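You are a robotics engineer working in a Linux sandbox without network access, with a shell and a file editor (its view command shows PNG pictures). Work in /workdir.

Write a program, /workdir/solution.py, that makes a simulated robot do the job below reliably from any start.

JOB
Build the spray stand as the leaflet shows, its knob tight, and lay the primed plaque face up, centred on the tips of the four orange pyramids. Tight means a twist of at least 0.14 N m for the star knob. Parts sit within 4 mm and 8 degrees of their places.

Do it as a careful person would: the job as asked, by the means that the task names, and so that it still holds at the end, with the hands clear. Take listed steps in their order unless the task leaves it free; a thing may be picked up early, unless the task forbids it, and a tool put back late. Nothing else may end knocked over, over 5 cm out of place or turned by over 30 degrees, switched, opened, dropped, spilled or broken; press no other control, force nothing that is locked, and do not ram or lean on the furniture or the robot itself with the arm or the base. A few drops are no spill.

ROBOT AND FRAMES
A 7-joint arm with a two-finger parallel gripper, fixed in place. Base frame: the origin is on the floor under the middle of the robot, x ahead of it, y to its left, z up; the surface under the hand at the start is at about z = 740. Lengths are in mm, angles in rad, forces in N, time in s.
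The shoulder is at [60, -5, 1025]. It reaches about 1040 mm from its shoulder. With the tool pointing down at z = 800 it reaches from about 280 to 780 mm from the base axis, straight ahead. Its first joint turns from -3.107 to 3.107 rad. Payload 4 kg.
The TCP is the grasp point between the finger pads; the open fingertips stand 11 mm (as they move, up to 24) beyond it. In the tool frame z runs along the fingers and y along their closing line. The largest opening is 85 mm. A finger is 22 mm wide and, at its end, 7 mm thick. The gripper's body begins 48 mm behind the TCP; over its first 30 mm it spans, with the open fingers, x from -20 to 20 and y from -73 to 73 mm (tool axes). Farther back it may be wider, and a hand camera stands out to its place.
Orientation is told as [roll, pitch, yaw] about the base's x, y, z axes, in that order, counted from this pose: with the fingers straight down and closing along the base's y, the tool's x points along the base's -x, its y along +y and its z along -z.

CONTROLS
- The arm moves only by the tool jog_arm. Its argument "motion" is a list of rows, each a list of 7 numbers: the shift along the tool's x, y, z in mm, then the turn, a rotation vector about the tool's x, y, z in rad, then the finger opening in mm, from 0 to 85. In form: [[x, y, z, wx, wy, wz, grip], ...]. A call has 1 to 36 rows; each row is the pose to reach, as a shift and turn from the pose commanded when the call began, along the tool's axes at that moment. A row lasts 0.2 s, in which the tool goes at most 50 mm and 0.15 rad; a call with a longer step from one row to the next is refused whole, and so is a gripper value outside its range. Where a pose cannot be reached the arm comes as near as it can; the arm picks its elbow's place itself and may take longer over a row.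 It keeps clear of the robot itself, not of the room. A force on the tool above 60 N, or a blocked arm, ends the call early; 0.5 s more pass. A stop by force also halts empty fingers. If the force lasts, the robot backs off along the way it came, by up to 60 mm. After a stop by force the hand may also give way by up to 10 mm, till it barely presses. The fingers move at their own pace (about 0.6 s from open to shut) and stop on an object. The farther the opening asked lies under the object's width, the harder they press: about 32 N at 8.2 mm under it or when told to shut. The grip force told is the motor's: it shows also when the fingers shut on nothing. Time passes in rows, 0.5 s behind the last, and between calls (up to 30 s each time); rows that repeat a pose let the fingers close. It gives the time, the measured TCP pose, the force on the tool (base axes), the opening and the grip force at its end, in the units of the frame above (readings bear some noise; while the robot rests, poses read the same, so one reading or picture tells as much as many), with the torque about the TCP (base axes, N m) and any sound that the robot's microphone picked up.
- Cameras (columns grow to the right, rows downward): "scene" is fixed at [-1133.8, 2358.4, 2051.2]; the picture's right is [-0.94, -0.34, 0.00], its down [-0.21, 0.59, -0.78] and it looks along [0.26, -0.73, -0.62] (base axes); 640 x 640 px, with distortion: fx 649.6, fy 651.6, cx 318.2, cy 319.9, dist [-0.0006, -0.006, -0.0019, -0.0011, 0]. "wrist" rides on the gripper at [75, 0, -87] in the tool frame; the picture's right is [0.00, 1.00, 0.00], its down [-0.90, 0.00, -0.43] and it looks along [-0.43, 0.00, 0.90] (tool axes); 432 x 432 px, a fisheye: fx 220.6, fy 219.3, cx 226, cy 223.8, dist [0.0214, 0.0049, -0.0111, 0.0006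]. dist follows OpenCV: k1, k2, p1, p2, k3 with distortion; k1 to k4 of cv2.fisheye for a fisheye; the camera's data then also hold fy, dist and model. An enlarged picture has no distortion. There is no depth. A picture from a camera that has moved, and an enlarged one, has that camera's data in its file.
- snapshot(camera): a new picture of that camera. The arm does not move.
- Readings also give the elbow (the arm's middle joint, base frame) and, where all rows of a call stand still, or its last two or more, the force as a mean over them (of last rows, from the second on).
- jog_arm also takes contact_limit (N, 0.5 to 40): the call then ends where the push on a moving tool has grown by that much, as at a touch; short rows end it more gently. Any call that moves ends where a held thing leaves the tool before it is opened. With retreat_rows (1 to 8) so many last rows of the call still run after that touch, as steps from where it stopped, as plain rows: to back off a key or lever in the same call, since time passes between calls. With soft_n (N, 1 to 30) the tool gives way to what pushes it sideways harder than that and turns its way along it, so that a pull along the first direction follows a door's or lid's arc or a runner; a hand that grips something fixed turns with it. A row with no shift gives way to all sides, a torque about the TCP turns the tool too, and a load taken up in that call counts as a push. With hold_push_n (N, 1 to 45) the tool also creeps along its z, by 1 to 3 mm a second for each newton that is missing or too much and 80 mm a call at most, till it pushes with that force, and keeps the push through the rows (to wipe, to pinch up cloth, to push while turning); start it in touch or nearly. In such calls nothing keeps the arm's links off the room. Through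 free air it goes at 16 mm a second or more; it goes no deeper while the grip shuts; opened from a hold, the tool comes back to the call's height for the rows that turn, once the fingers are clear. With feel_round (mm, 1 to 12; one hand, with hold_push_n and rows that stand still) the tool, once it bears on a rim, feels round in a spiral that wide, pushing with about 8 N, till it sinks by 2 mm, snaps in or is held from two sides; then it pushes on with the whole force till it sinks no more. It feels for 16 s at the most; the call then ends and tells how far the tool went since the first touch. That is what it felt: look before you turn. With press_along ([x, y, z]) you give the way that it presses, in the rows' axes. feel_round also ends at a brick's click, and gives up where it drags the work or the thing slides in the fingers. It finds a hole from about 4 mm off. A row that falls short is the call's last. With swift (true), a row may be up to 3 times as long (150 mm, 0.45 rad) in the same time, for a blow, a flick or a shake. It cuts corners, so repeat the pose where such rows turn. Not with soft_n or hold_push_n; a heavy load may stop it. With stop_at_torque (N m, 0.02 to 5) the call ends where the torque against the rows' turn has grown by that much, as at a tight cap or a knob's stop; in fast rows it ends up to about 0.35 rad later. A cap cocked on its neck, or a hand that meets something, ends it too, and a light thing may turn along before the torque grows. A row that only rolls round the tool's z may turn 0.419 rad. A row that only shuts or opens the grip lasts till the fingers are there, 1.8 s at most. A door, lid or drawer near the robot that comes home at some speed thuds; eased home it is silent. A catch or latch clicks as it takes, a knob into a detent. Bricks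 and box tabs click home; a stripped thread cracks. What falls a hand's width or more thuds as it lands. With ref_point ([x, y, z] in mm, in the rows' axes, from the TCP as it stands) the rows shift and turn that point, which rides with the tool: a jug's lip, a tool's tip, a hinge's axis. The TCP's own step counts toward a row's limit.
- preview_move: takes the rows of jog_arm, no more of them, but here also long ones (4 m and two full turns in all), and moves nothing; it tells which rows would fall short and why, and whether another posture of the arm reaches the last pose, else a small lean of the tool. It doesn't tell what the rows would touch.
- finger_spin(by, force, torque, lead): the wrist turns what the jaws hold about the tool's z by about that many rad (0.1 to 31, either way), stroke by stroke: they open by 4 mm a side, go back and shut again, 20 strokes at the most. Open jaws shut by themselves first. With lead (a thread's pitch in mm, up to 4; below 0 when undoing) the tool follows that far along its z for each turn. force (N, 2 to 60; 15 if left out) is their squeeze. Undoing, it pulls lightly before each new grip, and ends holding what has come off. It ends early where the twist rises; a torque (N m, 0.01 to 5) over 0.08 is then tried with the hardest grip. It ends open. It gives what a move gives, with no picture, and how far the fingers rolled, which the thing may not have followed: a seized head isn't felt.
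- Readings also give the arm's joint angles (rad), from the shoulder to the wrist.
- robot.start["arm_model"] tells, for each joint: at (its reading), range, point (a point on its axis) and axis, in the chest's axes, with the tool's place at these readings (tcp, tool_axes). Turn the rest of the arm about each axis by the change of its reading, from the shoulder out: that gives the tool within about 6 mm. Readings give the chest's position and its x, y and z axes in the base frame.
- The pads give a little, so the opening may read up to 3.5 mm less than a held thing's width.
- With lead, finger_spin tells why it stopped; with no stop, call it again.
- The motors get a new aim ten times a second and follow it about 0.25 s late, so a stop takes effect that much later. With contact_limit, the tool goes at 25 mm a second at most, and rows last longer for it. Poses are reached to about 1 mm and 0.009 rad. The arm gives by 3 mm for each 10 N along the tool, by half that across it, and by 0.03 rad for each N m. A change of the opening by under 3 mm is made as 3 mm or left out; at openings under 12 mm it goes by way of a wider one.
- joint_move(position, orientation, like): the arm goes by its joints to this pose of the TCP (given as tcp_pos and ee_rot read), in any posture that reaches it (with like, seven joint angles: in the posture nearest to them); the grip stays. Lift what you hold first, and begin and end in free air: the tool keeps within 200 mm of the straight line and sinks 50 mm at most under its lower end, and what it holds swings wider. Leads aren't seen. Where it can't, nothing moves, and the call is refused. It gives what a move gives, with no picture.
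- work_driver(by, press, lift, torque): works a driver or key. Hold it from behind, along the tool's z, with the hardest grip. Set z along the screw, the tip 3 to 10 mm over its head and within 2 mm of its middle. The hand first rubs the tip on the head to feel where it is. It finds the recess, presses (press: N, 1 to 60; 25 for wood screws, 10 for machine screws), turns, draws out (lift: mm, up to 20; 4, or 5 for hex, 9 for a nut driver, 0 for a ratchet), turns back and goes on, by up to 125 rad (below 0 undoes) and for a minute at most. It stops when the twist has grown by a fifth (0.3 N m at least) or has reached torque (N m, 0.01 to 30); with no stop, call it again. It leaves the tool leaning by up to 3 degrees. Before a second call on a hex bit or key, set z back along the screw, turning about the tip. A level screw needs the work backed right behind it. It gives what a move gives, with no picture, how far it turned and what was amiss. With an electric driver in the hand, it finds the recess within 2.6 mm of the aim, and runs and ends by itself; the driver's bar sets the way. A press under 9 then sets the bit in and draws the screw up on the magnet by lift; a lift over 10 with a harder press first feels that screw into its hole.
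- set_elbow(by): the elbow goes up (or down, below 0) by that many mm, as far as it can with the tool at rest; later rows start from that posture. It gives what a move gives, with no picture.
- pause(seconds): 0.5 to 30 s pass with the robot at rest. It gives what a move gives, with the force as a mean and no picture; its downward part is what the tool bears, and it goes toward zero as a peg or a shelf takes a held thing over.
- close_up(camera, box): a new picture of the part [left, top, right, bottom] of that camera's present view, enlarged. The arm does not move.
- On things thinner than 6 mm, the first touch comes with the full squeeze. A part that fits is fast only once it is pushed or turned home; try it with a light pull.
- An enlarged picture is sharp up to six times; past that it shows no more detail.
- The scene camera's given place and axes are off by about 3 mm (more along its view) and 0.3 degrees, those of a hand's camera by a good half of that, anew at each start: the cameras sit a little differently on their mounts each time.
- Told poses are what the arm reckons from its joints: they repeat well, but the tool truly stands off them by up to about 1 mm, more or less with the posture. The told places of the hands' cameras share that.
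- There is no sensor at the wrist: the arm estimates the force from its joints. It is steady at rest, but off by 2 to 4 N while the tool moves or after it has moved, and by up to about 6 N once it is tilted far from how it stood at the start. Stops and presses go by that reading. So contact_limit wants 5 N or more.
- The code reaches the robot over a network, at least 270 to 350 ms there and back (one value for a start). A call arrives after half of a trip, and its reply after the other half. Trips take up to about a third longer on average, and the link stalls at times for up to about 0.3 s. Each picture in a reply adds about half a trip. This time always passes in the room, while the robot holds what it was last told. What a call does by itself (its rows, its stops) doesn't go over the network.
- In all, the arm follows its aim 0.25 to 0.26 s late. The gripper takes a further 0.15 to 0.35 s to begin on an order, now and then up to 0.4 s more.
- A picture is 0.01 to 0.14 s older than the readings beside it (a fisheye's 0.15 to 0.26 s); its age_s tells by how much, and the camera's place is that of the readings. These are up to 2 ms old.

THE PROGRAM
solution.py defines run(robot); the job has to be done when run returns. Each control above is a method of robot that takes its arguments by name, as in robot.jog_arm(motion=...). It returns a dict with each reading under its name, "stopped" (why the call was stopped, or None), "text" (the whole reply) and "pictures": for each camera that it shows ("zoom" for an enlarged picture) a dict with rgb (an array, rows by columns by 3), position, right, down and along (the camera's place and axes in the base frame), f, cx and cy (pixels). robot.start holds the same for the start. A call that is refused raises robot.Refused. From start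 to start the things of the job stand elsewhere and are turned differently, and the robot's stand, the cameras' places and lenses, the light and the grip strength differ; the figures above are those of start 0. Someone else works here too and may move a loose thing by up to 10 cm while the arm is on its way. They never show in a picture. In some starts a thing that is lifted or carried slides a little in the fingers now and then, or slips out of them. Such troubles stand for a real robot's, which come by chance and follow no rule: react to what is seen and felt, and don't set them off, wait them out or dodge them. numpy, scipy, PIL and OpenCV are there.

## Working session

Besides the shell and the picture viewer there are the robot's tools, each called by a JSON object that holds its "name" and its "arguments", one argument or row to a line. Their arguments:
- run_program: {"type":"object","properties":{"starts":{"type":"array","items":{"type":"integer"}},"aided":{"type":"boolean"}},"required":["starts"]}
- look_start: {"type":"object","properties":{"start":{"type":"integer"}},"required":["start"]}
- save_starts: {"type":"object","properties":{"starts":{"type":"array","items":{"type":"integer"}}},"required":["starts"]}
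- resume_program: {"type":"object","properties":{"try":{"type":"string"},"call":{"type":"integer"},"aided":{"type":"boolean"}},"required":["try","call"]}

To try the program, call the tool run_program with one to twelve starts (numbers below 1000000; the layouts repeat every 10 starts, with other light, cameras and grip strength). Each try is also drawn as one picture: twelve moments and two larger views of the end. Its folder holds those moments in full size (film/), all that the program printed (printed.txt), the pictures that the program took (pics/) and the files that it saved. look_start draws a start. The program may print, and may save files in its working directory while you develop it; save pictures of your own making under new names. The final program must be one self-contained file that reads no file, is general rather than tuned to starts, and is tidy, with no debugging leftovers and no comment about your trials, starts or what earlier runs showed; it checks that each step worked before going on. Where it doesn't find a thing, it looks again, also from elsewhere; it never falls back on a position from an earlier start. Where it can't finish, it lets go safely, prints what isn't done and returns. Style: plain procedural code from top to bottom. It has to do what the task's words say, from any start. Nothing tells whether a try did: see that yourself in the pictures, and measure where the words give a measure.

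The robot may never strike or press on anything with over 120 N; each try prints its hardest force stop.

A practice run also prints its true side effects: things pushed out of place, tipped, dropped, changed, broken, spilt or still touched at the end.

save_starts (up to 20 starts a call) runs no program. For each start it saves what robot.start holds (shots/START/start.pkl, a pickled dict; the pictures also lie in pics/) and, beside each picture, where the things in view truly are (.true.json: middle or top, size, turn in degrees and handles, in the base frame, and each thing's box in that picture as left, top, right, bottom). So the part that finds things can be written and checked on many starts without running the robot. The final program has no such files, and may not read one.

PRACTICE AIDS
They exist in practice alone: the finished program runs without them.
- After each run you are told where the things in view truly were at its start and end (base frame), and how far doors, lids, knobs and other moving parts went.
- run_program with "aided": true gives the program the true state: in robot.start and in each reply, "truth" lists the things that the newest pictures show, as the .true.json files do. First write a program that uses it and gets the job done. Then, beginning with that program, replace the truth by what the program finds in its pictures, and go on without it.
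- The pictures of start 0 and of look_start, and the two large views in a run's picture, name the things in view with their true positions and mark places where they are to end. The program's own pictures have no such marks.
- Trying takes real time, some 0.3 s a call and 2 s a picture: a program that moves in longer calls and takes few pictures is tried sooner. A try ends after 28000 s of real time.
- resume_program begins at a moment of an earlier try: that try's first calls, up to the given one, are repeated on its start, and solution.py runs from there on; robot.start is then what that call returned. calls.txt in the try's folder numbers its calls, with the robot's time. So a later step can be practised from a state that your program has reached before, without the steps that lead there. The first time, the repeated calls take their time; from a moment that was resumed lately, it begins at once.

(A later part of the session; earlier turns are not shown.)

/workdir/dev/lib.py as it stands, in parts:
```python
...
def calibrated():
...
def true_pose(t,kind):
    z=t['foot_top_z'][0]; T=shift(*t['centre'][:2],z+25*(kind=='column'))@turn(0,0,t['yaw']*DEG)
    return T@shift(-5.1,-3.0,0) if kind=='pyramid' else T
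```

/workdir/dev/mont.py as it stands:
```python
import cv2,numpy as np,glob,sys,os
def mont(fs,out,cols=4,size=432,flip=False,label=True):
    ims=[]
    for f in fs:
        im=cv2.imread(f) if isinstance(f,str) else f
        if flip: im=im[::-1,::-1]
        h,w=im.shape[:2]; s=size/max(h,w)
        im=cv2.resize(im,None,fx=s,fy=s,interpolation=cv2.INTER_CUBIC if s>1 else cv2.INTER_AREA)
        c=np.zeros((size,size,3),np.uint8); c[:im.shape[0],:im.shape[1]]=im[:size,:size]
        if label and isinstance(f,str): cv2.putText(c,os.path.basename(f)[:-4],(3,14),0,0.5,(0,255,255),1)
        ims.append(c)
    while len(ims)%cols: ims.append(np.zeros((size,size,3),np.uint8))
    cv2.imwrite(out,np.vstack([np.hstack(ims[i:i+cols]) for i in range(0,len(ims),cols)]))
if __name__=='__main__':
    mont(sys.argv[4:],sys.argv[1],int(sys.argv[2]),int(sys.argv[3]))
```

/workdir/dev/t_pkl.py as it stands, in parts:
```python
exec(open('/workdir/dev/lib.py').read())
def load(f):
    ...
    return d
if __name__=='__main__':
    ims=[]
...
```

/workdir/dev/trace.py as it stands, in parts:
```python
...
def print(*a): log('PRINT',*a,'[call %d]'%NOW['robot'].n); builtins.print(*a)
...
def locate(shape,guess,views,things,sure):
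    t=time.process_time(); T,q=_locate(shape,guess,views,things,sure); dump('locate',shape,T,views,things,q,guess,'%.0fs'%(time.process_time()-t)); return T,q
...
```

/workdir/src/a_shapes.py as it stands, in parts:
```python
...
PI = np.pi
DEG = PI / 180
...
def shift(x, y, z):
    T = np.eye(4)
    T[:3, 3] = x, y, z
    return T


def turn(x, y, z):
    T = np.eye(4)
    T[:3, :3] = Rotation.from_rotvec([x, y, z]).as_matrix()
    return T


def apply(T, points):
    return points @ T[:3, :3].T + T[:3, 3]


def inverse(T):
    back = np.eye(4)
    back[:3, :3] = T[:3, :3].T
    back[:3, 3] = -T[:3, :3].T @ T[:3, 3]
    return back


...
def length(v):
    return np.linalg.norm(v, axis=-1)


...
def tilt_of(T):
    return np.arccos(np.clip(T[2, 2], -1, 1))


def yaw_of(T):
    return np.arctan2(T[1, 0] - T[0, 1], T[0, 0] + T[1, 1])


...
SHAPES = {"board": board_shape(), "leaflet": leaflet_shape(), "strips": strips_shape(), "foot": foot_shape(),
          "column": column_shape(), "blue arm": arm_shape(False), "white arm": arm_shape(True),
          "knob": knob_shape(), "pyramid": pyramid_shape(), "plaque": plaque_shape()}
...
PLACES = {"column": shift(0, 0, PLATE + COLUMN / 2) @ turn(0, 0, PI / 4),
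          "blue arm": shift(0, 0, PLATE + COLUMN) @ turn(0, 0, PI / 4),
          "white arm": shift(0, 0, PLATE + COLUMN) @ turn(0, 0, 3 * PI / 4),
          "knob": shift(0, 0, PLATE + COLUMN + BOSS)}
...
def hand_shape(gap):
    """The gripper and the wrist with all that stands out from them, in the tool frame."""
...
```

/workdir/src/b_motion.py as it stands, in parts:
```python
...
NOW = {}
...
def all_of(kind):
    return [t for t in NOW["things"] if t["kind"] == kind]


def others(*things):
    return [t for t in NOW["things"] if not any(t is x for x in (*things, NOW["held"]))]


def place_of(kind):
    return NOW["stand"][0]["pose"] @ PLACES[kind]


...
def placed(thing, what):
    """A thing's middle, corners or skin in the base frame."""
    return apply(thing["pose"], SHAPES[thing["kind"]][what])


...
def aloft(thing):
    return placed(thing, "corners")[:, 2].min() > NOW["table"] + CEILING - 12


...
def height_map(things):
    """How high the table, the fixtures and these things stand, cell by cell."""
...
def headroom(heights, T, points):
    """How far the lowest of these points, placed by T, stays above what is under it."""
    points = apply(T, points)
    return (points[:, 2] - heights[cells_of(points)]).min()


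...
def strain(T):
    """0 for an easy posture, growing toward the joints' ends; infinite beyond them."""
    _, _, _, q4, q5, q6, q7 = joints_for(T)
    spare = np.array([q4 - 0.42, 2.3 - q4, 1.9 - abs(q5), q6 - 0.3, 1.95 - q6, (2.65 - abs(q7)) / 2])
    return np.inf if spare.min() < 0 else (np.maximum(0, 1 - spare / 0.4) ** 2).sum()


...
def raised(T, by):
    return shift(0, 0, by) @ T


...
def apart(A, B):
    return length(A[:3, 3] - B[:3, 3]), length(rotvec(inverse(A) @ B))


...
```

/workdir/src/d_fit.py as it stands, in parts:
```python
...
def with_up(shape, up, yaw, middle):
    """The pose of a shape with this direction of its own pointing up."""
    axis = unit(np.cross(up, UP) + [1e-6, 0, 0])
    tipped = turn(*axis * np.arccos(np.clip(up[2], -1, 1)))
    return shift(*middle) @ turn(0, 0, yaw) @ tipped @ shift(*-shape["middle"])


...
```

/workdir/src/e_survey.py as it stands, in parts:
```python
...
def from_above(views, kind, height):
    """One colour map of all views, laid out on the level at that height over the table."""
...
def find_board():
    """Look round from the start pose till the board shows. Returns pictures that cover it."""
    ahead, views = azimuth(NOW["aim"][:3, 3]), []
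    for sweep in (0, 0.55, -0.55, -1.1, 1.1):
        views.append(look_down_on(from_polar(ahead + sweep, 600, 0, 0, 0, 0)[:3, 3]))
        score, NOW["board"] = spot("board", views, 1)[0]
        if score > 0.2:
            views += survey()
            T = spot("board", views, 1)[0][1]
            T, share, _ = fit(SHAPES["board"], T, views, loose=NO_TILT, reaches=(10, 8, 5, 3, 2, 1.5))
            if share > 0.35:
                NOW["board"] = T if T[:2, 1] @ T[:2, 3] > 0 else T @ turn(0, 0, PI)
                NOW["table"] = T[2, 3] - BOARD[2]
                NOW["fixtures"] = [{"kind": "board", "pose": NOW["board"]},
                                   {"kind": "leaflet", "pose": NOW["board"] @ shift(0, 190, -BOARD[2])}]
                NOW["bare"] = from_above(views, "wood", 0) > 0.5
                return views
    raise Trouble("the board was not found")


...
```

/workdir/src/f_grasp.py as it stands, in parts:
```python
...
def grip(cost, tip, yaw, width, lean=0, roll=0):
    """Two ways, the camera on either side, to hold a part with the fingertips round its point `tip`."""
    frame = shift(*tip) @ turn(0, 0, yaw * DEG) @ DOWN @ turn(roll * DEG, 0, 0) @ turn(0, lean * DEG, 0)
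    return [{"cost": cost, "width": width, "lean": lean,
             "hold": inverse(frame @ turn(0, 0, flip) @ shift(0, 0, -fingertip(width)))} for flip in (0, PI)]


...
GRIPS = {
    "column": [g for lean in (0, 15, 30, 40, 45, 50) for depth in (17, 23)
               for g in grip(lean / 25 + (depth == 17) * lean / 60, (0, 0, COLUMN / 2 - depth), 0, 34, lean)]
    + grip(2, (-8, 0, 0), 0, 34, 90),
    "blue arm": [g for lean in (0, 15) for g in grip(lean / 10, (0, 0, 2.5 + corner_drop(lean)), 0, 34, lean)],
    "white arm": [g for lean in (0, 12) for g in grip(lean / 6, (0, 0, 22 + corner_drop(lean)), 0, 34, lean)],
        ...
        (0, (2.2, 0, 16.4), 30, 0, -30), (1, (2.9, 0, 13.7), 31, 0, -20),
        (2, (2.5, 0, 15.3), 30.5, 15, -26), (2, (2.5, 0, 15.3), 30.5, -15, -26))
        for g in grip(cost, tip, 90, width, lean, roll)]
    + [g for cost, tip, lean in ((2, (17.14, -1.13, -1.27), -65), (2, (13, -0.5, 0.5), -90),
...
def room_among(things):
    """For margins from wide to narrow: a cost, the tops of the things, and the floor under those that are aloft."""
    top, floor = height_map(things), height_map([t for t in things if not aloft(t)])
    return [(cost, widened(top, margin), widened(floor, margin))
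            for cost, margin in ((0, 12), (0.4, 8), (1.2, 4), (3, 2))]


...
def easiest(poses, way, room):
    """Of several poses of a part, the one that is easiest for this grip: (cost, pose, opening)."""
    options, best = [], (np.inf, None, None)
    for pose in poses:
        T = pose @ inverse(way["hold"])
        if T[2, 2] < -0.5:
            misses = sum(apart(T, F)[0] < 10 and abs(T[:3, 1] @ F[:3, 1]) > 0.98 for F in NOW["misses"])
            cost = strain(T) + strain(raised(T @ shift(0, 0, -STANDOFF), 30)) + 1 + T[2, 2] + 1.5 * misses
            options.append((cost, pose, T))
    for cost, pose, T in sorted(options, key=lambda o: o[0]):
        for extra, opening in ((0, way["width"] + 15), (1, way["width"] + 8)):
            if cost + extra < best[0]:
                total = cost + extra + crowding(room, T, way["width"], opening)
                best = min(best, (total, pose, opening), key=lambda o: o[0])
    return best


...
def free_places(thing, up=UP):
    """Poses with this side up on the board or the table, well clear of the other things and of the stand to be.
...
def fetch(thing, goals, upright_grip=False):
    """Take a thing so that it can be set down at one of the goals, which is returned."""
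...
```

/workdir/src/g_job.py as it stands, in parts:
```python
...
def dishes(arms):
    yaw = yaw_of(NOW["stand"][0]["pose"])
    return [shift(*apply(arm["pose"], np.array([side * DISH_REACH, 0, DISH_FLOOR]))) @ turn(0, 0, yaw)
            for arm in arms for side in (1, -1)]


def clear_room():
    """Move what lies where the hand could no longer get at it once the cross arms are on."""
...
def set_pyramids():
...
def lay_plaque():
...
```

```bash
cd /workdir && cat > dev/t_plan.py <<'EOF'
exec(open('/workdir/dev/lib.py').read())
D=calibrated()
def setup(d):
    b=[t for t in d['truth'] if t['kind']=='board'][0]; B=shift(*b['centre'][:2],755)@turn(0,0,b['yaw']*DEG)
    NOW.update(table=740.,board=B,held=None,misses=[],fixtures=[{"kind": "board", "pose": B},{"kind": "leaflet", "pose": B @ shift(0, 190, -15)}],things=[])
    for c in d['close']:
        T=true_pose(c['truth'],c['kind'])
        if c['truth']['tilt']: T=locate(SHAPES[c['kind']],c['guess'],c['views'],[],0.7)[0]
        NOW['things'].append(dict(kind=c['kind'],pose=T,known=True))
    NOW['stand']=all_of('foot'); NOW['bare']=from_above(d['survey'],'wood',0)>0.5
    NOW['fixtures'].append(dict(kind='strips',pose=all_of('plaque')[0]['pose']))
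def show(tag,w): return '%s %.1f'%(tag,w['cost'])+('' if w['cost']==np.inf else ' l%d'%w['lean'])
OUT=[]
def take(thing,way): OUT.append(show(thing['kind'][:3],way)); NOW['taken']=thing
def set_down(goal,in_dish=False):
    t=NOW['taken']; t['pose']=goal
    if 0.1<tilt_of(goal)<0.6: t['pose']=shift(*goal[:3,3])@turn(0,0,yaw_of(goal)); t['pose']=raised(t['pose'],-headroom(height_map([]),t['pose'],SHAPES[t['kind']]['corners']))
    if not aloft(t) and t['kind']!='column' or t['kind']=='column' and apart(goal,place_of('column'))[0]>60: OUT[-1]='PARK '+OUT[-1]+str(apply(inverse(NOW['board']),goal[:3,3]).round().astype(int).tolist()).replace(' ','')
def mount(k):
    t=all_of(k)[0]; set_down(fetch(t,[place_of(k)@turn(0,0,a*DEG) for a in ((0,20,40) if k=='knob' else (0,))],upright_grip=k=='knob')); NOW['stand'].append(t)
if __name__=='__main__':
  for d in D[2:]:
    setup(d); OUT.clear(); t0=time.time()
    for k in PLACES:
        if 'arm' in k: clear_room()
        mount(k)
    set_pyramids(); lay_plaque()
    print(d['name'][-2:],' | '.join(OUT),'%.0fs'%(time.time()-t0))
EOF
python3 dev/t_plan.py
```

```text
Traceback (most recent call last):
  File "/workdir/dev/t_plan.py", line 25, in <module>
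    if 'arm' in k: clear_room()
                   ~~~~~~~~~~^^
  File "/workdir/src/g_job.py", line 29, in clear_room
    park(thing)
    ~~~~^^^^^^^
  File "/workdir/src/f_grasp.py", line 275, in park
    raise Trouble(f"there is no way to take the {thing['kind']}")
Trouble: there is no way to take the pyramid
```

```bash
cd /workdir && cat > /tmp/t.py <<'EOF'
exec(open('/workdir/dev/t_plan.py').read().split("if __name__")[0])
for d in D[2:4]:
    setup(d)
    for t in all_of('pyramid'):
        fp=free_places(t); room=room_among(others(t))
        print(d['name'][-2:],t['pose'][:3,3],round(tilt_of(t['pose'])/DEG),len(fp),[round(easiest([t['pose']@w for w in SHAPES['pyramid']['twins']],g,room)[0],1) for g in GRIPS['pyramid']])
for g in GRIPS['pyramid']:
    T=inverse(g['hold']); print(g['lean'],g['width'],apply(T,hand_shape(g['width'])['skin'])[:,2].min().round(1),apply(T,hand_shape(g['width']+8)['skin'])[:,2].min().round(1),apply(T,hand_shape(g['width']+15)['skin'])[:,2].min().round(1))
EOF
python3 /tmp/t.py
```

```text
20 [557.15 105.08 755.  ] 0 16 [np.float64(0.2), np.float64(0.1), np.float64(0.1), np.float64(0.1), np.float64(0.1), np.float64(0.1), np.float64(0.3), np.float64(0.1), inf, inf, inf, inf, inf, inf]
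20 [695.2   71.17 755.  ] 0 16 [inf, inf, np.float64(0.7), np.float64(0.7), np.float64(0.2), np.float64(0.5), np.float64(0.5), np.float64(0.1), inf, inf, inf, inf, inf, inf]
20 [460.71 -76.44 746.7 ] 19 16 [inf, inf, inf, inf, inf, inf, inf, inf, inf, inf, inf, inf, inf, inf]
20 [ 760.75 -220.26  755.  ] 0 16 [np.float64(0.1), inf, np.float64(0.1), np.float64(1.6), np.float64(1.4), np.float64(2.8), np.float64(0.9), np.float64(2.3), inf, inf, inf, inf, inf, inf]
21 [557.15 105.08 755.  ] 0 16 [np.float64(0.2), np.float64(0.1), np.float64(0.1), np.float64(0.1), np.float64(0.1), np.float64(0.1), np.float64(0.3), np.float64(0.1), inf, inf, inf, inf, inf, inf]
21 [750.52 -59.25 755.  ] 0 16 [np.float64(0.4), np.float64(1.5), np.float64(0.1), np.float64(0.9), inf, inf, np.float64(0.1), np.float64(0.1), inf, inf, inf, inf, inf, inf]
21 [516.76 -43.48 755.  ] 0 16 [np.float64(1.0), np.float64(0.1), np.float64(0.5), np.float64(0.1), np.float64(0.5), np.float64(0.1), np.float64(0.1), np.float64(1.9), inf, inf, inf, inf, inf, inf]
21 [ 704.85 -226.22  755.  ] 0 16 [np.float64(0.5), np.float64(0.4), np.float64(0.3), np.float64(0.1), np.float64(0.1), np.float64(0.1), inf, inf, inf, inf, inf, inf, inf, inf]
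0 30 5.4 4.1 3.2
0 30 5.4 4.1 3.2
0 31 6.0 5.5 5.2
0 31 6.0 5.5 5.2
15 30.5 3.1 2.0 1.3
15 30.5 3.1 2.0 1.3
-15 30.5 3.1 2.0 1.3
-15 30.5 3.1 2.0 1.3
-65 14 -50.5 -50.5 -50.5
-65 14 -16.1 -16.1 -16.1
-90 14 -100.4 -100.4 -100.4
-90 14 -61.0 -61.0 -61.0
-110 14 -164.2 -164.2 -164.2
-110 14 -164.2 -164.2 -164.2
```

```bash
cd /workdir && cat > /tmp/t.py <<'EOF'
exec(open('/workdir/dev/t_plan.py').read().split("if __name__")[0])
def dbg(t,grips):
    room=room_among(others(t)); top=room[-1][1]
    print(t['pose'][:3,3],round(tilt_of(t['pose'])/DEG),'legs',apply(inverse(NOW['board'])@t['pose'],np.array([apply(w,np.array([31.6,-5.8,0])) for w in SHAPES['pyramid']['twins']])).round().tolist())
    for g in grips:
        row=[]
        for w in SHAPES['pyramid']['twins']:
            T=t['pose']@w@inverse(g['hold'])
            row.append('tz %.2f str %.1f hr %.1f %.1f'%(T[2,2],strain(T),headroom(top,T,hand_shape(g['width'])['skin']),headroom(top,T,hand_shape(g['width']+8)['skin'])))
        print(g['lean'],g['width'],' | '.join(row))
for d in D[2:]:
    setup(d)
    for t in all_of('pyramid'):
        if tilt_of(t['pose'])>0.1: print(d['name'][-2:]); dbg(t,GRIPS['pyramid'][:8:2]+grip(0,(0.9,0,18.9),90,30,0,-32.5)[:1]+grip(0,(2,0,16.2),90,30,0,-20)[:1])
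EOF
python3 /tmp/t.py
```

```text
20
[460.71 -76.44 746.7 ] 19 legs [[-4.0, -176.0, -13.0], [51.0, -187.0, -14.0], [33.0, -137.0, 2.0]]
0 30 tz -0.92 str 0.0 hr 0.7 -0.9 | tz -0.88 str 0.1 hr -1.8 -3.2 | tz -0.66 str inf hr 3.4 1.0
0 31 tz -0.96 str 0.5 hr 0.4 0.7 | tz -0.93 str 0.9 hr -1.0 -1.0 | tz -0.78 str inf hr 6.1 3.1
15 30.5 tz -0.97 str 0.1 hr 0.4 0.3 | tz -0.80 str 1.5 hr -2.0 -4.5 | tz -0.70 str inf hr 3.2 1.0
-15 30.5 tz -0.84 str 0.3 hr 1.5 -0.9 | tz -0.95 str 0.0 hr -1.0 -1.4 | tz -0.67 str inf hr 2.4 0.2
0 30 tz -0.90 str 0.0 hr 2.4 0.4 | tz -0.86 str 0.1 hr -0.1 -2.1 | tz -0.63 str inf hr 4.4 1.8
0 30 tz -0.96 str 0.5 hr 4.2 3.3 | tz -0.93 str 0.9 hr 1.6 1.5 | tz -0.78 str inf hr 7.3 5.5
22
[ 769.92 -235.79  751.33] 20 legs [[57.0, 128.0, 1.0], [113.0, 127.0, 3.0], [87.0, 173.0, -14.0]]
0 30 tz -0.72 str inf hr -78.1 -78.1 | tz -0.74 str inf hr -107.4 -107.4 | tz -0.98 str 0.6 hr 6.8 7.0
0 31 tz -0.82 str inf hr -34.5 -34.5 | tz -0.83 str inf hr -94.9 -94.9 | tz -1.00 str inf hr 7.9 8.7
15 30.5 tz -0.67 str inf hr -131.3 -131.3 | tz -0.83 str inf hr -50.8 -50.8 | tz -0.95 str inf hr 4.4 4.7
-15 30.5 tz -0.81 str inf hr -2.4 -4.1 | tz -0.68 str inf hr -157.8 -157.8 | tz -0.97 str 0.1 hr 4.8 5.2
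0 30 tz -0.69 str inf hr -90.7 -90.7 | tz -0.71 str inf hr -112.5 -112.5 | tz -0.97 str 0.3 hr 8.7 8.6
0 30 tz -0.82 str inf hr -35.5 -35.5 | tz -0.83 str inf hr -92.7 -92.7 | tz -1.00 str inf hr 10.5 11.4
24
[ 465.58 -228.7   752.35] 20 legs [[3.0, -144.0, 4.0], [25.0, -192.0, -13.0], [58.0, -149.0, 2.0]]
0 30 tz -0.74 str 0.0 hr 3.2 1.4 | tz -0.98 str 0.0 hr 7.9 8.0 | tz -0.72 str inf hr 6.8 8.5
0 31 tz -0.83 str 0.0 hr 3.6 4.1 | tz -1.00 str 0.0 hr 8.9 9.8 | tz -0.82 str inf hr 11.5 10.2
15 30.5 tz -0.83 str 0.1 hr 1.0 -0.5 | tz -0.95 str 0.0 hr 5.4 5.8 | tz -0.66 str inf hr 9.2 7.5
-15 30.5 tz -0.67 str 0.4 hr 7.4 8.0 | tz -0.97 str 0.0 hr 5.9 6.2 | tz -0.81 str inf hr 2.3 11.3
0 30 tz -0.71 str 0.0 hr 4.7 7.2 | tz -0.98 str 0.0 hr 9.7 9.7 | tz -0.69 str inf hr 11.6 9.5
0 30 tz -0.83 str 0.0 hr 7.7 13.2 | tz -1.00 str 0.0 hr 11.6 12.4 | tz -0.82 str inf hr 13.9 12.6
29
[ 346.89 -364.8   746.79] 19 legs [[-67.0, -185.0, -13.0], [-12.0, -192.0, -14.0], [-34.0, -143.0, 2.0]]
0 30 tz -0.92 str 0.0 hr 3.1 1.5 | tz -0.88 str 0.0 hr 2.2 0.1 | tz -0.66 str inf hr 3.5 1.1
0 31 tz -0.96 str 0.1 hr 3.9 3.3 | tz -0.93 str 0.3 hr 2.9 1.5 | tz -0.78 str inf hr 6.1 3.2
15 30.5 tz -0.97 str 0.1 hr 0.6 0.5 | tz -0.79 str 0.5 hr 4.3 2.0 | tz -0.70 str inf hr 3.4 1.2
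-15 30.5 tz -0.84 str 0.0 hr 5.9 2.1 | tz -0.95 str 0.0 hr -0.3 -1.0 | tz -0.67 str inf hr 2.5 0.3
0 30 tz -0.91 str 0.0 hr 4.8 2.7 | tz -0.86 str 0.0 hr 3.5 1.6 | tz -0.63 str inf hr 4.5 1.9
0 30 tz -0.96 str 0.1 hr 6.5 5.7 | tz -0.93 str 0.3 hr 5.5 4.1 | tz -0.78 str inf hr 7.4 5.6
```

```bash
cd /workdir && python3 - <<'EOF'
def sub(path, old, new, count=1):
    s=open(path).read(); assert s.count(old)>=1, (path, old[:60]); open(path,'w').write(s.replace(old,new,count))
sub('src/f_grasp.py','''        (2, (2.5, 0, 15.3), 30.5, 15, -26), (2, (2.5, 0, 15.3), 30.5, -15, -26))
''','''        (2, (2.5, 0, 15.3), 30.5, 15, -26), (2, (2.5, 0, 15.3), 30.5, -15, -26),
        (3, (2.4, 0, 15), 30.5, 0, -20), (5, (2, 0, 16.2), 30, 0, -20), (5, (0.9, 0, 18.9), 30, 0, -32.5))
''')
EOF
python3 dev/t_plan.py
```

```text
20 col 1.2 l0 | PARK pyr 1.7 l0[-160,20,0] | PARK pyr 4.9 l0[180,-80,0] | blu 1.2 l0 | whi 1.2 l0 | kno 0.0 l0 | pyr 2.7 l0 | pyr 1.1 l0 | pyr 1.6 l0 | pyr 0.7 l0 | pla 1.2 l15 4s
21 col 1.2 l0 | PARK pyr 0.6 l0[180,-80,0] | PARK pyr 0.3 l0[380,-260,-15] | blu 1.2 l0 | whi 1.2 l0 | kno 0.3 l0 | pyr 0.9 l0 | pyr 0.7 l0 | pyr 1.2 l0 | pyr 1.8 l0 | pla 1.2 l15 3s
22 col 4.9 l50 | PARK pyr 1.3 l0[160,-60,0] | blu 1.2 l0 | whi 1.2 l0 | kno 0.0 l0 | pyr 0.7 l0 | pyr 0.7 l0 | pyr 1.1 l0 | pyr 0.7 l0 | pla 1.3 l15 3s
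23 col 1.2 l0 | PARK pyr 0.3 l0[160,-60,0] | blu 1.2 l0 | whi 1.2 l0 | PARK kno 3.0 l15[380,-240,-15] | kno 0.0 l0 | pyr 1.2 l0 | pyr 1.9 l0 | pyr 1.2 l0 | pyr 0.7 l0 | pla 1.2 l15 4s
24 col 1.2 l0 | PARK pyr 0.3 l0[160,-80,0] | blu 1.2 l0 | whi 1.2 l0 | kno 2.8 l0 | pyr 0.7 l0 | pyr 1.4 l0 | pyr 1.3 l0 | pyr 0.7 l0 | pla 2.8 l30 4s
25 col 3.9 l40 | PARK pyr 0.3 l0[160,-60,0] | blu 1.2 l0 | whi 1.4 l0 | PARK kno 2.6 l15[460,-280,-15] | kno 0.0 l0 | pyr 2.5 l0 | pyr 0.9 l0 | pyr 0.8 l0 | pyr 1.3 l0 | pla 1.0 l0 4s
26 col 1.2 l0 | PARK pyr 0.3 l0[-160,20,0] | blu 1.2 l0 | whi 1.2 l0 | kno 3.5 l0 | pyr 1.9 l0 | pyr 0.7 l0 | pyr 1.2 l0 | pyr 0.7 l0 | pla 1.2 l15 4s
27 PARK col 2.0 l90[340,-240,2] | col 3.7 l40 | PARK pyr 0.3 l0[-160,20,0] | PARK pyr 1.1 l0[160,-80,0] | blu 1.2 l0 | whi 1.2 l0 | kno 1.5 l0 | pyr 4.1 l-15 | pyr 0.7 l0 | pyr 1.1 l0 | pyr 0.7 l0 | pla 1.3 l15 4s
28 col 1.2 l0 | PARK pyr 0.3 l0[180,-240,-15] | blu 1.3 l0 | whi 1.4 l0 | PARK kno 1.1 l15[260,-280,-15] | kno 0.3 l0 | pyr 0.7 l0 | pyr 2.5 l0 | pyr 1.1 l0 | pyr 1.5 l0 | pla 2.8 l30 4s
29 col 1.2 l0 | PARK pyr 0.3 l0[-460,-240,-15] | PARK pyr 0.3 l0[280,-240,-15] | blu 1.2 l0 | whi 1.1 l0 | PARK kno 2.6 l15[360,-280,-15] | kno 0.0 l0 | pyr 2.4 l0 | pyr 3.3 l15 | pyr 0.7 l0 | pyr 1.1 l0 | pla 2.7 l15 4s
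```

```bash
cd /workdir && python3 - <<'EOF'
def sub(path, old, new, count=1):
    s=open(path).read(); assert s.count(old)>=1, (path, old[:60]); open(path,'w').write(s.replace(old,new,count))
sub('src/f_grasp.py','''    """Of several poses of a part, the one that is easiest for this grip: (cost, pose, opening)."""''','''    """Of several poses of a part, the first preferred, the one that is easiest for this grip: (cost, pose, opening)."""''')
sub('src/f_grasp.py','''            options.append((cost, pose, T))
    for cost, pose, T in sorted(options''','''            options.append((cost + length((pose - poses[0])[:3, 3]) / 200, pose, T))
    for cost, pose, T in sorted(options''')
EOF
cat > dev/t_fuzz.py <<'EOF'
exec(open('/workdir/dev/t_plan.py').read().split("if __name__")[0])
import copy
rng=np.random.default_rng(int(sys.argv[2]) if len(sys.argv)>2 else 0)
def collides(t):
    sk=placed(t,'skin')
    for o in others(t)+NOW['fixtures']:
        p=apply(inverse(o['pose']),sk)
        for pl in SHAPES[o['kind']]['solids']:
            if ((p@pl[:,:3].T+pl[:,3]).max(1)<-0.8).any(): return True
        q=apply(inverse(t['pose']),placed(o,'skin'))
        for pl in SHAPES[t['kind']]['solids']:
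            if ((q@pl[:,:3].T+pl[:,3]).max(1)<-0.8).any(): return True
    return False
def scatter(t,up,where):
    sh=SHAPES[t['kind']]; F=NOW['stand'][0]['pose']
    for _ in range(500):
        if where=='dish':
            dish=dishes(NOW['stand'][2:4])[rng.integers(4)]; a=rng.uniform(0,7); p=dish[:3,3]+rng.uniform(0,20)*np.array([np.cos(a),np.sin(a),0]); z=dish[2,3]
        else:
            a=rng.uniform(0,2*PI); p=F[:3,3]+rng.uniform(70,170)*np.array([np.cos(a),np.sin(a),0]); z=755
            if abs(apply(inverse(NOW['board']),p)[1])>150: continue
        T=with_up(sh,np.array(up),rng.uniform(0,7),p); t['pose']=raised(T,z-apply(T,sh['corners'])[:,2].min())
        if not collides(t): return True
case=sys.argv[1]
kind,rest,where=case.split(',')
fails=0;n=0
for d in D[2:]:
    setup(d)
    for k in PLACES:
        if k==kind: break
        if 'arm' in k: clear_room()
        mount(k)
    base=copy.deepcopy([(t['pose'],t['known']) for t in NOW['things']])
    for rep in range(4):
        for t,(p,k) in zip(NOW['things'],base): t['pose'],t['known']=p,k
        t=all_of(kind)[0]
        if not scatter(t,SHAPES[kind]['rests'][int(rest)],where): continue
        OUT.clear(); t0=time.time(); at=apply(inverse(NOW['board']),placed(t,'middle'))-apply(inverse(NOW['board']),NOW['stand'][0]['pose'][:3,3]); n+=1
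        try:
            goals=[place_of(kind)@turn(0,0,a*DEG) for a in ((0,20,40) if kind=='knob' else (0,))] if kind!='pyramid' else dishes(NOW['stand'][2:4])[:1]
            set_down(fetch(t,goals,upright_grip=kind=='knob'))
            if rep==0 and d['name'][-1] in '048': print(d['name'][-2:],at.round(),' | '.join(OUT),'%.0fs'%(time.time()-t0))
        except Trouble as e:
            fails+=1; print('FAIL',d['name'][-2:],at.round(),' | '.join(o.split('[')[0] for o in OUT),e)
print(case,'fails',fails,'of',n)
EOF
(python3 dev/t_fuzz.py pyramid,1,ground; python3 dev/t_fuzz.py pyramid,0,ground;  python3 dev/t_fuzz.py pyramid,1,dish) > /tmp/f1.txt 2>&1 &
(python3 dev/t_fuzz.py knob,0,ground; python3 dev/t_fuzz.py knob,2,dish;  python3 dev/t_fuzz.py knob,1,ground; python3 dev/t_fuzz.py knob,2,ground ) > /tmp/f2.txt 2>&1 ; wait; cut -c1-170 /tmp/f1.txt /tmp/f2.txt
```

```text
Still running in the background as job /tmp/bash_jobs.1000/2eb46cde4479 (pid 4605).
```

```bash
cut -c1-170 /tmp/f1.txt /tmp/f2.txt
```

```text
FAIL 20 [ 68. 112.  12.] PARK pyr 2.8 l0 | PARK pyr 1.4 l0 | PARK pyr 0.3 l0 | PARK pyr 0.3 l0 | PARK pyr 0.3 l0 there is no way to bring the pyramid to its place
FAIL 20 [-30. 140.  12.]  there is no way to take the pyramid
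FAIL 20 [94. 81. 12.] PARK pyr 2.8 l0 | PARK pyr 1.4 l0 | PARK pyr 0.3 l0 | PARK pyr 0.3 l0 | PARK pyr 0.3 l0 there is no way to bring the pyramid to its place
FAIL 20 [118. -64.  12.] PARK pyr 0.8 l0 | PARK pyr 0.3 l0 | PARK pyr 0.3 l0 | PARK pyr 0.3 l0 | PARK pyr 0.3 l0 there is no way to bring the pyramid to its place
FAIL 21 [  16. -100.   12.]  there is no way to take the pyramid
FAIL 21 [105. 126.  12.] PARK pyr 0.5 l0 | PARK pyr 0.3 l0 | PARK pyr 0.3 l0 | PARK pyr 0.3 l0 | PARK pyr 0.3 l0 there is no way to bring the pyramid to its place
FAIL 22 [ 44. -92.  12.] PARK pyr 0.3 l0 | PARK pyr 0.3 l0 | PARK pyr 0.3 l0 | PARK pyr 0.3 l0 | PARK pyr 0.3 l0 there is no way to bring the pyramid to its place
FAIL 22 [-131.   19.   12.] PARK pyr 0.3 l0 | PARK pyr 0.3 l0 | PARK pyr 0.3 l0 | PARK pyr 0.3 l0 | PARK pyr 0.3 l0 there is no way to bring the pyramid to its place
FAIL 22 [129.  74.  12.] PARK pla 1.4 l15 there is no way to take the pyramid
FAIL 23 [ 38. 100.  12.] PARK pyr 0.9 l0 there is no way to take the pyramid
FAIL 23 [ 118. -112.   12.] PARK pyr 0.3 l0 | PARK pyr 0.3 l0 | PARK pyr 0.3 l0 | PARK pyr 0.3 l0 | PARK pyr 0.3 l0 there is no way to bring the pyramid to its place
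FAIL 23 [ 34. 115.  12.]  there is no way to take the pyramid
24 [ -36. -141.   12.] PARK pyr 2.2 l-90[-258,-41,20] | PARK pyr 4.0 l-65[-265,-45,9] | pyr 0.7 l0 2s
FAIL 24 [-94. 107.  12.]  there is no way to take the pyramid
FAIL 24 [-135.   99.   12.]  there is no way to take the pyramid
FAIL 25 [106.  52.  12.] PARK pyr 1.7 l0 | PARK pyr 1.8 l0 | PARK pyr 1.8 l0 | PARK pyr 1.8 l0 | PARK pyr 1.8 l0 there is no way to bring the pyramid to its place
FAIL 25 [154.  52.  12.] PARK pyr 2.5 l-110 | PARK pyr 2.2 l-90 | PARK pyr 2.2 l-90 | PARK pyr 2.2 l-90 | PARK pyr 2.2 l-90 there is no way to bring the pyramid to its pl
FAIL 25 [  28. -111.   12.]  there is no way to take the pyramid
FAIL 25 [-36. 139.  12.]  there is no way to take the pyramid
FAIL 26 [121.   6.  12.] PARK pla 1.3 l15 there is no way to take the pyramid
FAIL 26 [-94. -63.  12.] PARK pyr 0.3 l0 | PARK pyr 0.3 l0 | PARK pyr 0.3 l0 | PARK pyr 0.3 l0 | PARK pyr 0.3 l0 there is no way to bring the pyramid to its place
FAIL 27 [-125.  -31.   12.] PARK pyr 0.3 l0 | PARK pyr 0.3 l0 | PARK pyr 0.3 l0 | PARK pyr 0.3 l0 | PARK pyr 0.3 l0 there is no way to bring the pyramid to its place
FAIL 27 [117.  46.  12.] PARK pyr 2.3 l-15 | PARK pla 1.9 l15 | PARK pyr 0.3 l0 | PARK pyr 0.3 l0 | PARK pyr 0.3 l0 there is no way to bring the pyramid to its place
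FAIL 27 [ -79. -130.   12.]  there is no way to take the pyramid
FAIL 27 [ 27. 103.  12.] PARK pyr 3.2 l-15 there is no way to take the pyramid
FAIL 28 [152. -30.  12.] PARK pla 2.5 l30 | PARK pyr 0.3 l0 there is no way to take the pyramid
FAIL 28 [-133.   75.   12.]  there is no way to take the pyramid
FAIL 28 [145.  77.  12.] PARK pla 2.5 l30 there is no way to take the pyramid
FAIL 29 [  40. -112.   12.] PARK pyr 2.4 l0 | PARK pyr 0.3 l0 | PARK pyr 0.3 l0 | PARK pyr 0.3 l0 | PARK pyr 0.3 l0 there is no way to bring the pyramid to its place
FAIL 29 [ 52. 126.  12.]  there is no way to take the pyramid
FAIL 29 [-28. 123.  12.]  there is no way to take the pyramid
pyramid,1,ground fails 30 of 40
FAIL 20 [ 68. 112.  20.] PARK pyr 2.8 l0 | PARK pyr 1.4 l0 | PARK pyr 0.3 l0 | PARK pyr 0.3 l0 | PARK pyr 0.3 l0 there is no way to bring the pyramid to its place
FAIL 20 [94. 81. 20.] PARK pyr 3.1 l0 | PARK pyr 2.0 l0 | PARK pyr 1.3 l0 | PARK pyr 1.3 l0 | PARK pyr 1.3 l0 there is no way to bring the pyramid to its place
FAIL 22 [-93. -57.  20.]  there is no way to take the pyramid
FAIL 22 [-93.  67.  20.] PARK pyr 0.4 l0 | PARK pyr 0.3 l0 | PARK pyr 0.3 l0 | PARK pyr 0.3 l0 | PARK pyr 0.3 l0 there is no way to bring the pyramid to its place
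FAIL 23 [ 38. 100.  20.] PARK pyr 0.9 l0 there is no way to take the pyramid
FAIL 23 [ 34. 115.  20.]  there is no way to take the pyramid
24 [ 116. -123.   20.] pyr 0.7 l0 0s
FAIL 24 [-94. 107.  20.]  there is no way to take the pyramid
FAIL 25 [106.  52.  20.] PARK pyr 0.4 l0 | PARK pyr 2.6 l0 | PARK pyr 0.5 l0 | PARK pyr 0.3 l0 | PARK pyr 0.3 l0 there is no way to bring the pyramid to its place
FAIL 25 [  28. -111.   20.]  there is no way to take the pyramid
FAIL 27 [-94. -63.  20.] PARK pyr 0.3 l0 | PARK pyr 0.3 l0 | PARK pyr 0.3 l0 | PARK pyr 0.3 l0 | PARK pyr 0.3 l0 there is no way to bring the pyramid to its place
FAIL 28 [-54.  92.  20.]  there is no way to take the pyramid
FAIL 29 [ 52. 126.  20.]  there is no way to take the pyramid
FAIL 29 [-45. 138.  20.]  there is no way to take the pyramid
pyramid,0,ground fails 13 of 40
20 [-46.  72.  87.] PARK pyr 2.7 l-110[-218,-65,20] | PARK pyr 2.2 l-90[-237,-66,20] | PARK pyr 2.2 l-90[-223,-54,20] | PARK pyr 3.5 l-65[-245,-65,9] | pyr 0.7 l0 4s
24 [-59.  64.  87.] PARK pyr 2.9 l-65[-245,-25,9] | pyr 0.9 l0 1s
28 [ 57. -58.  87.] PARK pyr 3.0 l-65[45,-245,-6] | pyr 0.7 l0 1s
FAIL 28 [-46.  72.  87.]  there is no way to take the pyramid
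pyramid,1,dish fails 1 of 40
FAIL 20 [ 68. 112.  10.] PARK pyr 2.8 l0 there is no way to take the knob
FAIL 20 [94. 81. 10.] PARK pyr 2.8 l0 | PARK pyr 1.4 l0 | PARK pyr 0.3 l0 | PARK pyr 0.3 l0 | PARK pyr 0.3 l0 there is no way to bring the knob to its place
FAIL 21 [  16. -100.   10.]  there is no way to take the knob
FAIL 21 [105. 126.  10.] PARK pyr 0.5 l0 there is no way to take the knob
FAIL 22 [ 44. -92.  10.]  there is no way to take the knob
FAIL 23 [ 38. 100.  10.]  there is no way to take the knob
FAIL 24 [ 34. 115.  10.]  there is no way to take the knob
FAIL 26 [-36. 139.  10.] PARK pyr 1.6 l0 there is no way to take the knob
FAIL 27 [-62. 141.  10.]  there is no way to take the knob
FAIL 27 [ 37. -89.  10.]  there is no way to take the knob
FAIL 28 [ 50. 116.  10.]  there is no way to take the knob
FAIL 28 [-54.  92.  10.]  there is no way to take the knob
FAIL 29 [59. 82. 10.]  there is no way to take the knob
knob,0,ground fails 13 of 40
FAIL 20 [ 56. -57.  83.] PARK kno 5.1 l130 | PARK kno 3.6 l90 | PARK kno 3.2 l90 | PARK kno 3.2 l90 | PARK kno 3.2 l90 there is no way to bring the knob to its place
FAIL 20 [-46.  72.  83.]  there is no way to take the knob
FAIL 20 [-57.  74.  83.]  there is no way to take the knob
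FAIL 21 [48. 39. 83.]  there is no way to take the knob
FAIL 22 [-52. -74.  83.] PARK pyr 0.3 l0 there is no way to take the knob
24 [ 60. -53.  83.] PARK kno 5.3 l130[226,-248,1] | PARK kno 4.5 l45[240,-260,-15] | kno 0.0 l0 2s
FAIL 26 [-58.  74.  83.] PARK pyr 0.8 l0 there is no way to take the knob
FAIL 27 [ 68. -42.  83.] PARK pyr 0.3 l0 | PARK pyr 0.3 l0 | PARK pyr 0.3 l0 | PARK pyr 0.3 l0 | PARK pyr 0.3 l0 there is no way to bring the knob to its place
FAIL 27 [-57. -75.  83.] PARK pyr 0.3 l0 there is no way to take the knob
28 [ 45. -47.  83.] PARK kno 5.1 l130[88,-246,1] | PARK kno 5.0 l45[80,-240,-15] | kno 0.4 l0 2s
knob,2,dish fails 8 of 40
FAIL 20 [ 68. 112.  16.] PARK pyr 2.8 l0 there is no way to take the knob
FAIL 20 [-30. 140.  16.]  there is no way to take the knob
FAIL 20 [94. 81. 16.] PARK pyr 2.8 l0 | PARK pyr 1.4 l0 | PARK pyr 0.3 l0 | PARK pyr 0.3 l0 | PARK pyr 0.3 l0 there is no way to bring the knob to its place
FAIL 20 [118. -64.  16.] PARK pyr 0.8 l0 | PARK pyr 0.3 l0 | PARK pyr 0.3 l0 | PARK pyr 0.3 l0 | PARK pyr 0.3 l0 there is no way to bring the knob to its place
FAIL 21 [124. -53.  16.] PARK pyr 0.8 l0 | PARK pyr 0.3 l0 | PARK pyr 0.3 l0 | PARK pyr 0.3 l0 | PARK pyr 0.3 l0 there is no way to bring the knob to its place
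FAIL 21 [  16. -100.   16.]  there is no way to take the knob
FAIL 21 [105. 126.  16.] PARK pyr 0.5 l0 there is no way to take the knob
FAIL 22 [ 44. -92.  16.]  there is no way to take the knob
FAIL 22 [129.  74.  16.] PARK pla 1.4 l15 there is no way to take the knob
FAIL 23 [-93.  67.  16.] PARK pyr 1.5 l0 there is no way to take the knob
FAIL 23 [-131.  -41.   16.] PARK pyr 0.3 l0 | PARK pyr 0.3 l0 | PARK pyr 0.3 l0 | PARK pyr 0.3 l0 | PARK pyr 0.3 l0 there is no way to bring the knob to its place
FAIL 23 [ 38. 100.  16.]  there is no way to take the knob
FAIL 24 [ 34. 115.  16.]  there is no way to take the knob
FAIL 25 [106.  52.  16.] PARK pyr 1.7 l0 | PARK pyr 1.8 l0 | PARK pyr 1.8 l0 | PARK pyr 1.8 l0 | PARK pyr 1.8 l0 there is no way to bring the knob to its place
FAIL 26 [  28. -111.   16.] PARK pyr 0.3 l0 there is no way to take the knob
FAIL 26 [-36. 139.  16.] PARK pyr 4.5 l0 there is no way to take the knob
FAIL 26 [-25. 140.  16.] PARK pyr 5.7 l0 there is no way to take the knob
FAIL 27 [-62. 141.  16.]  there is no way to take the knob
FAIL 27 [ 37. -89.  16.]  there is no way to take the knob
FAIL 28 [ 50. 116.  16.]  there is no way to take the knob
FAIL 28 [-54.  92.  16.]  there is no way to take the knob
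FAIL 29 [145.  77.  16.] PARK pla 2.3 l30 there is no way to take the knob
FAIL 29 [  40. -112.   16.] PARK pyr 2.4 l0 there is no way to take the knob
FAIL 29 [59. 82. 16.]  there is no way to take the knob
knob,1,ground fails 24 of 40
```

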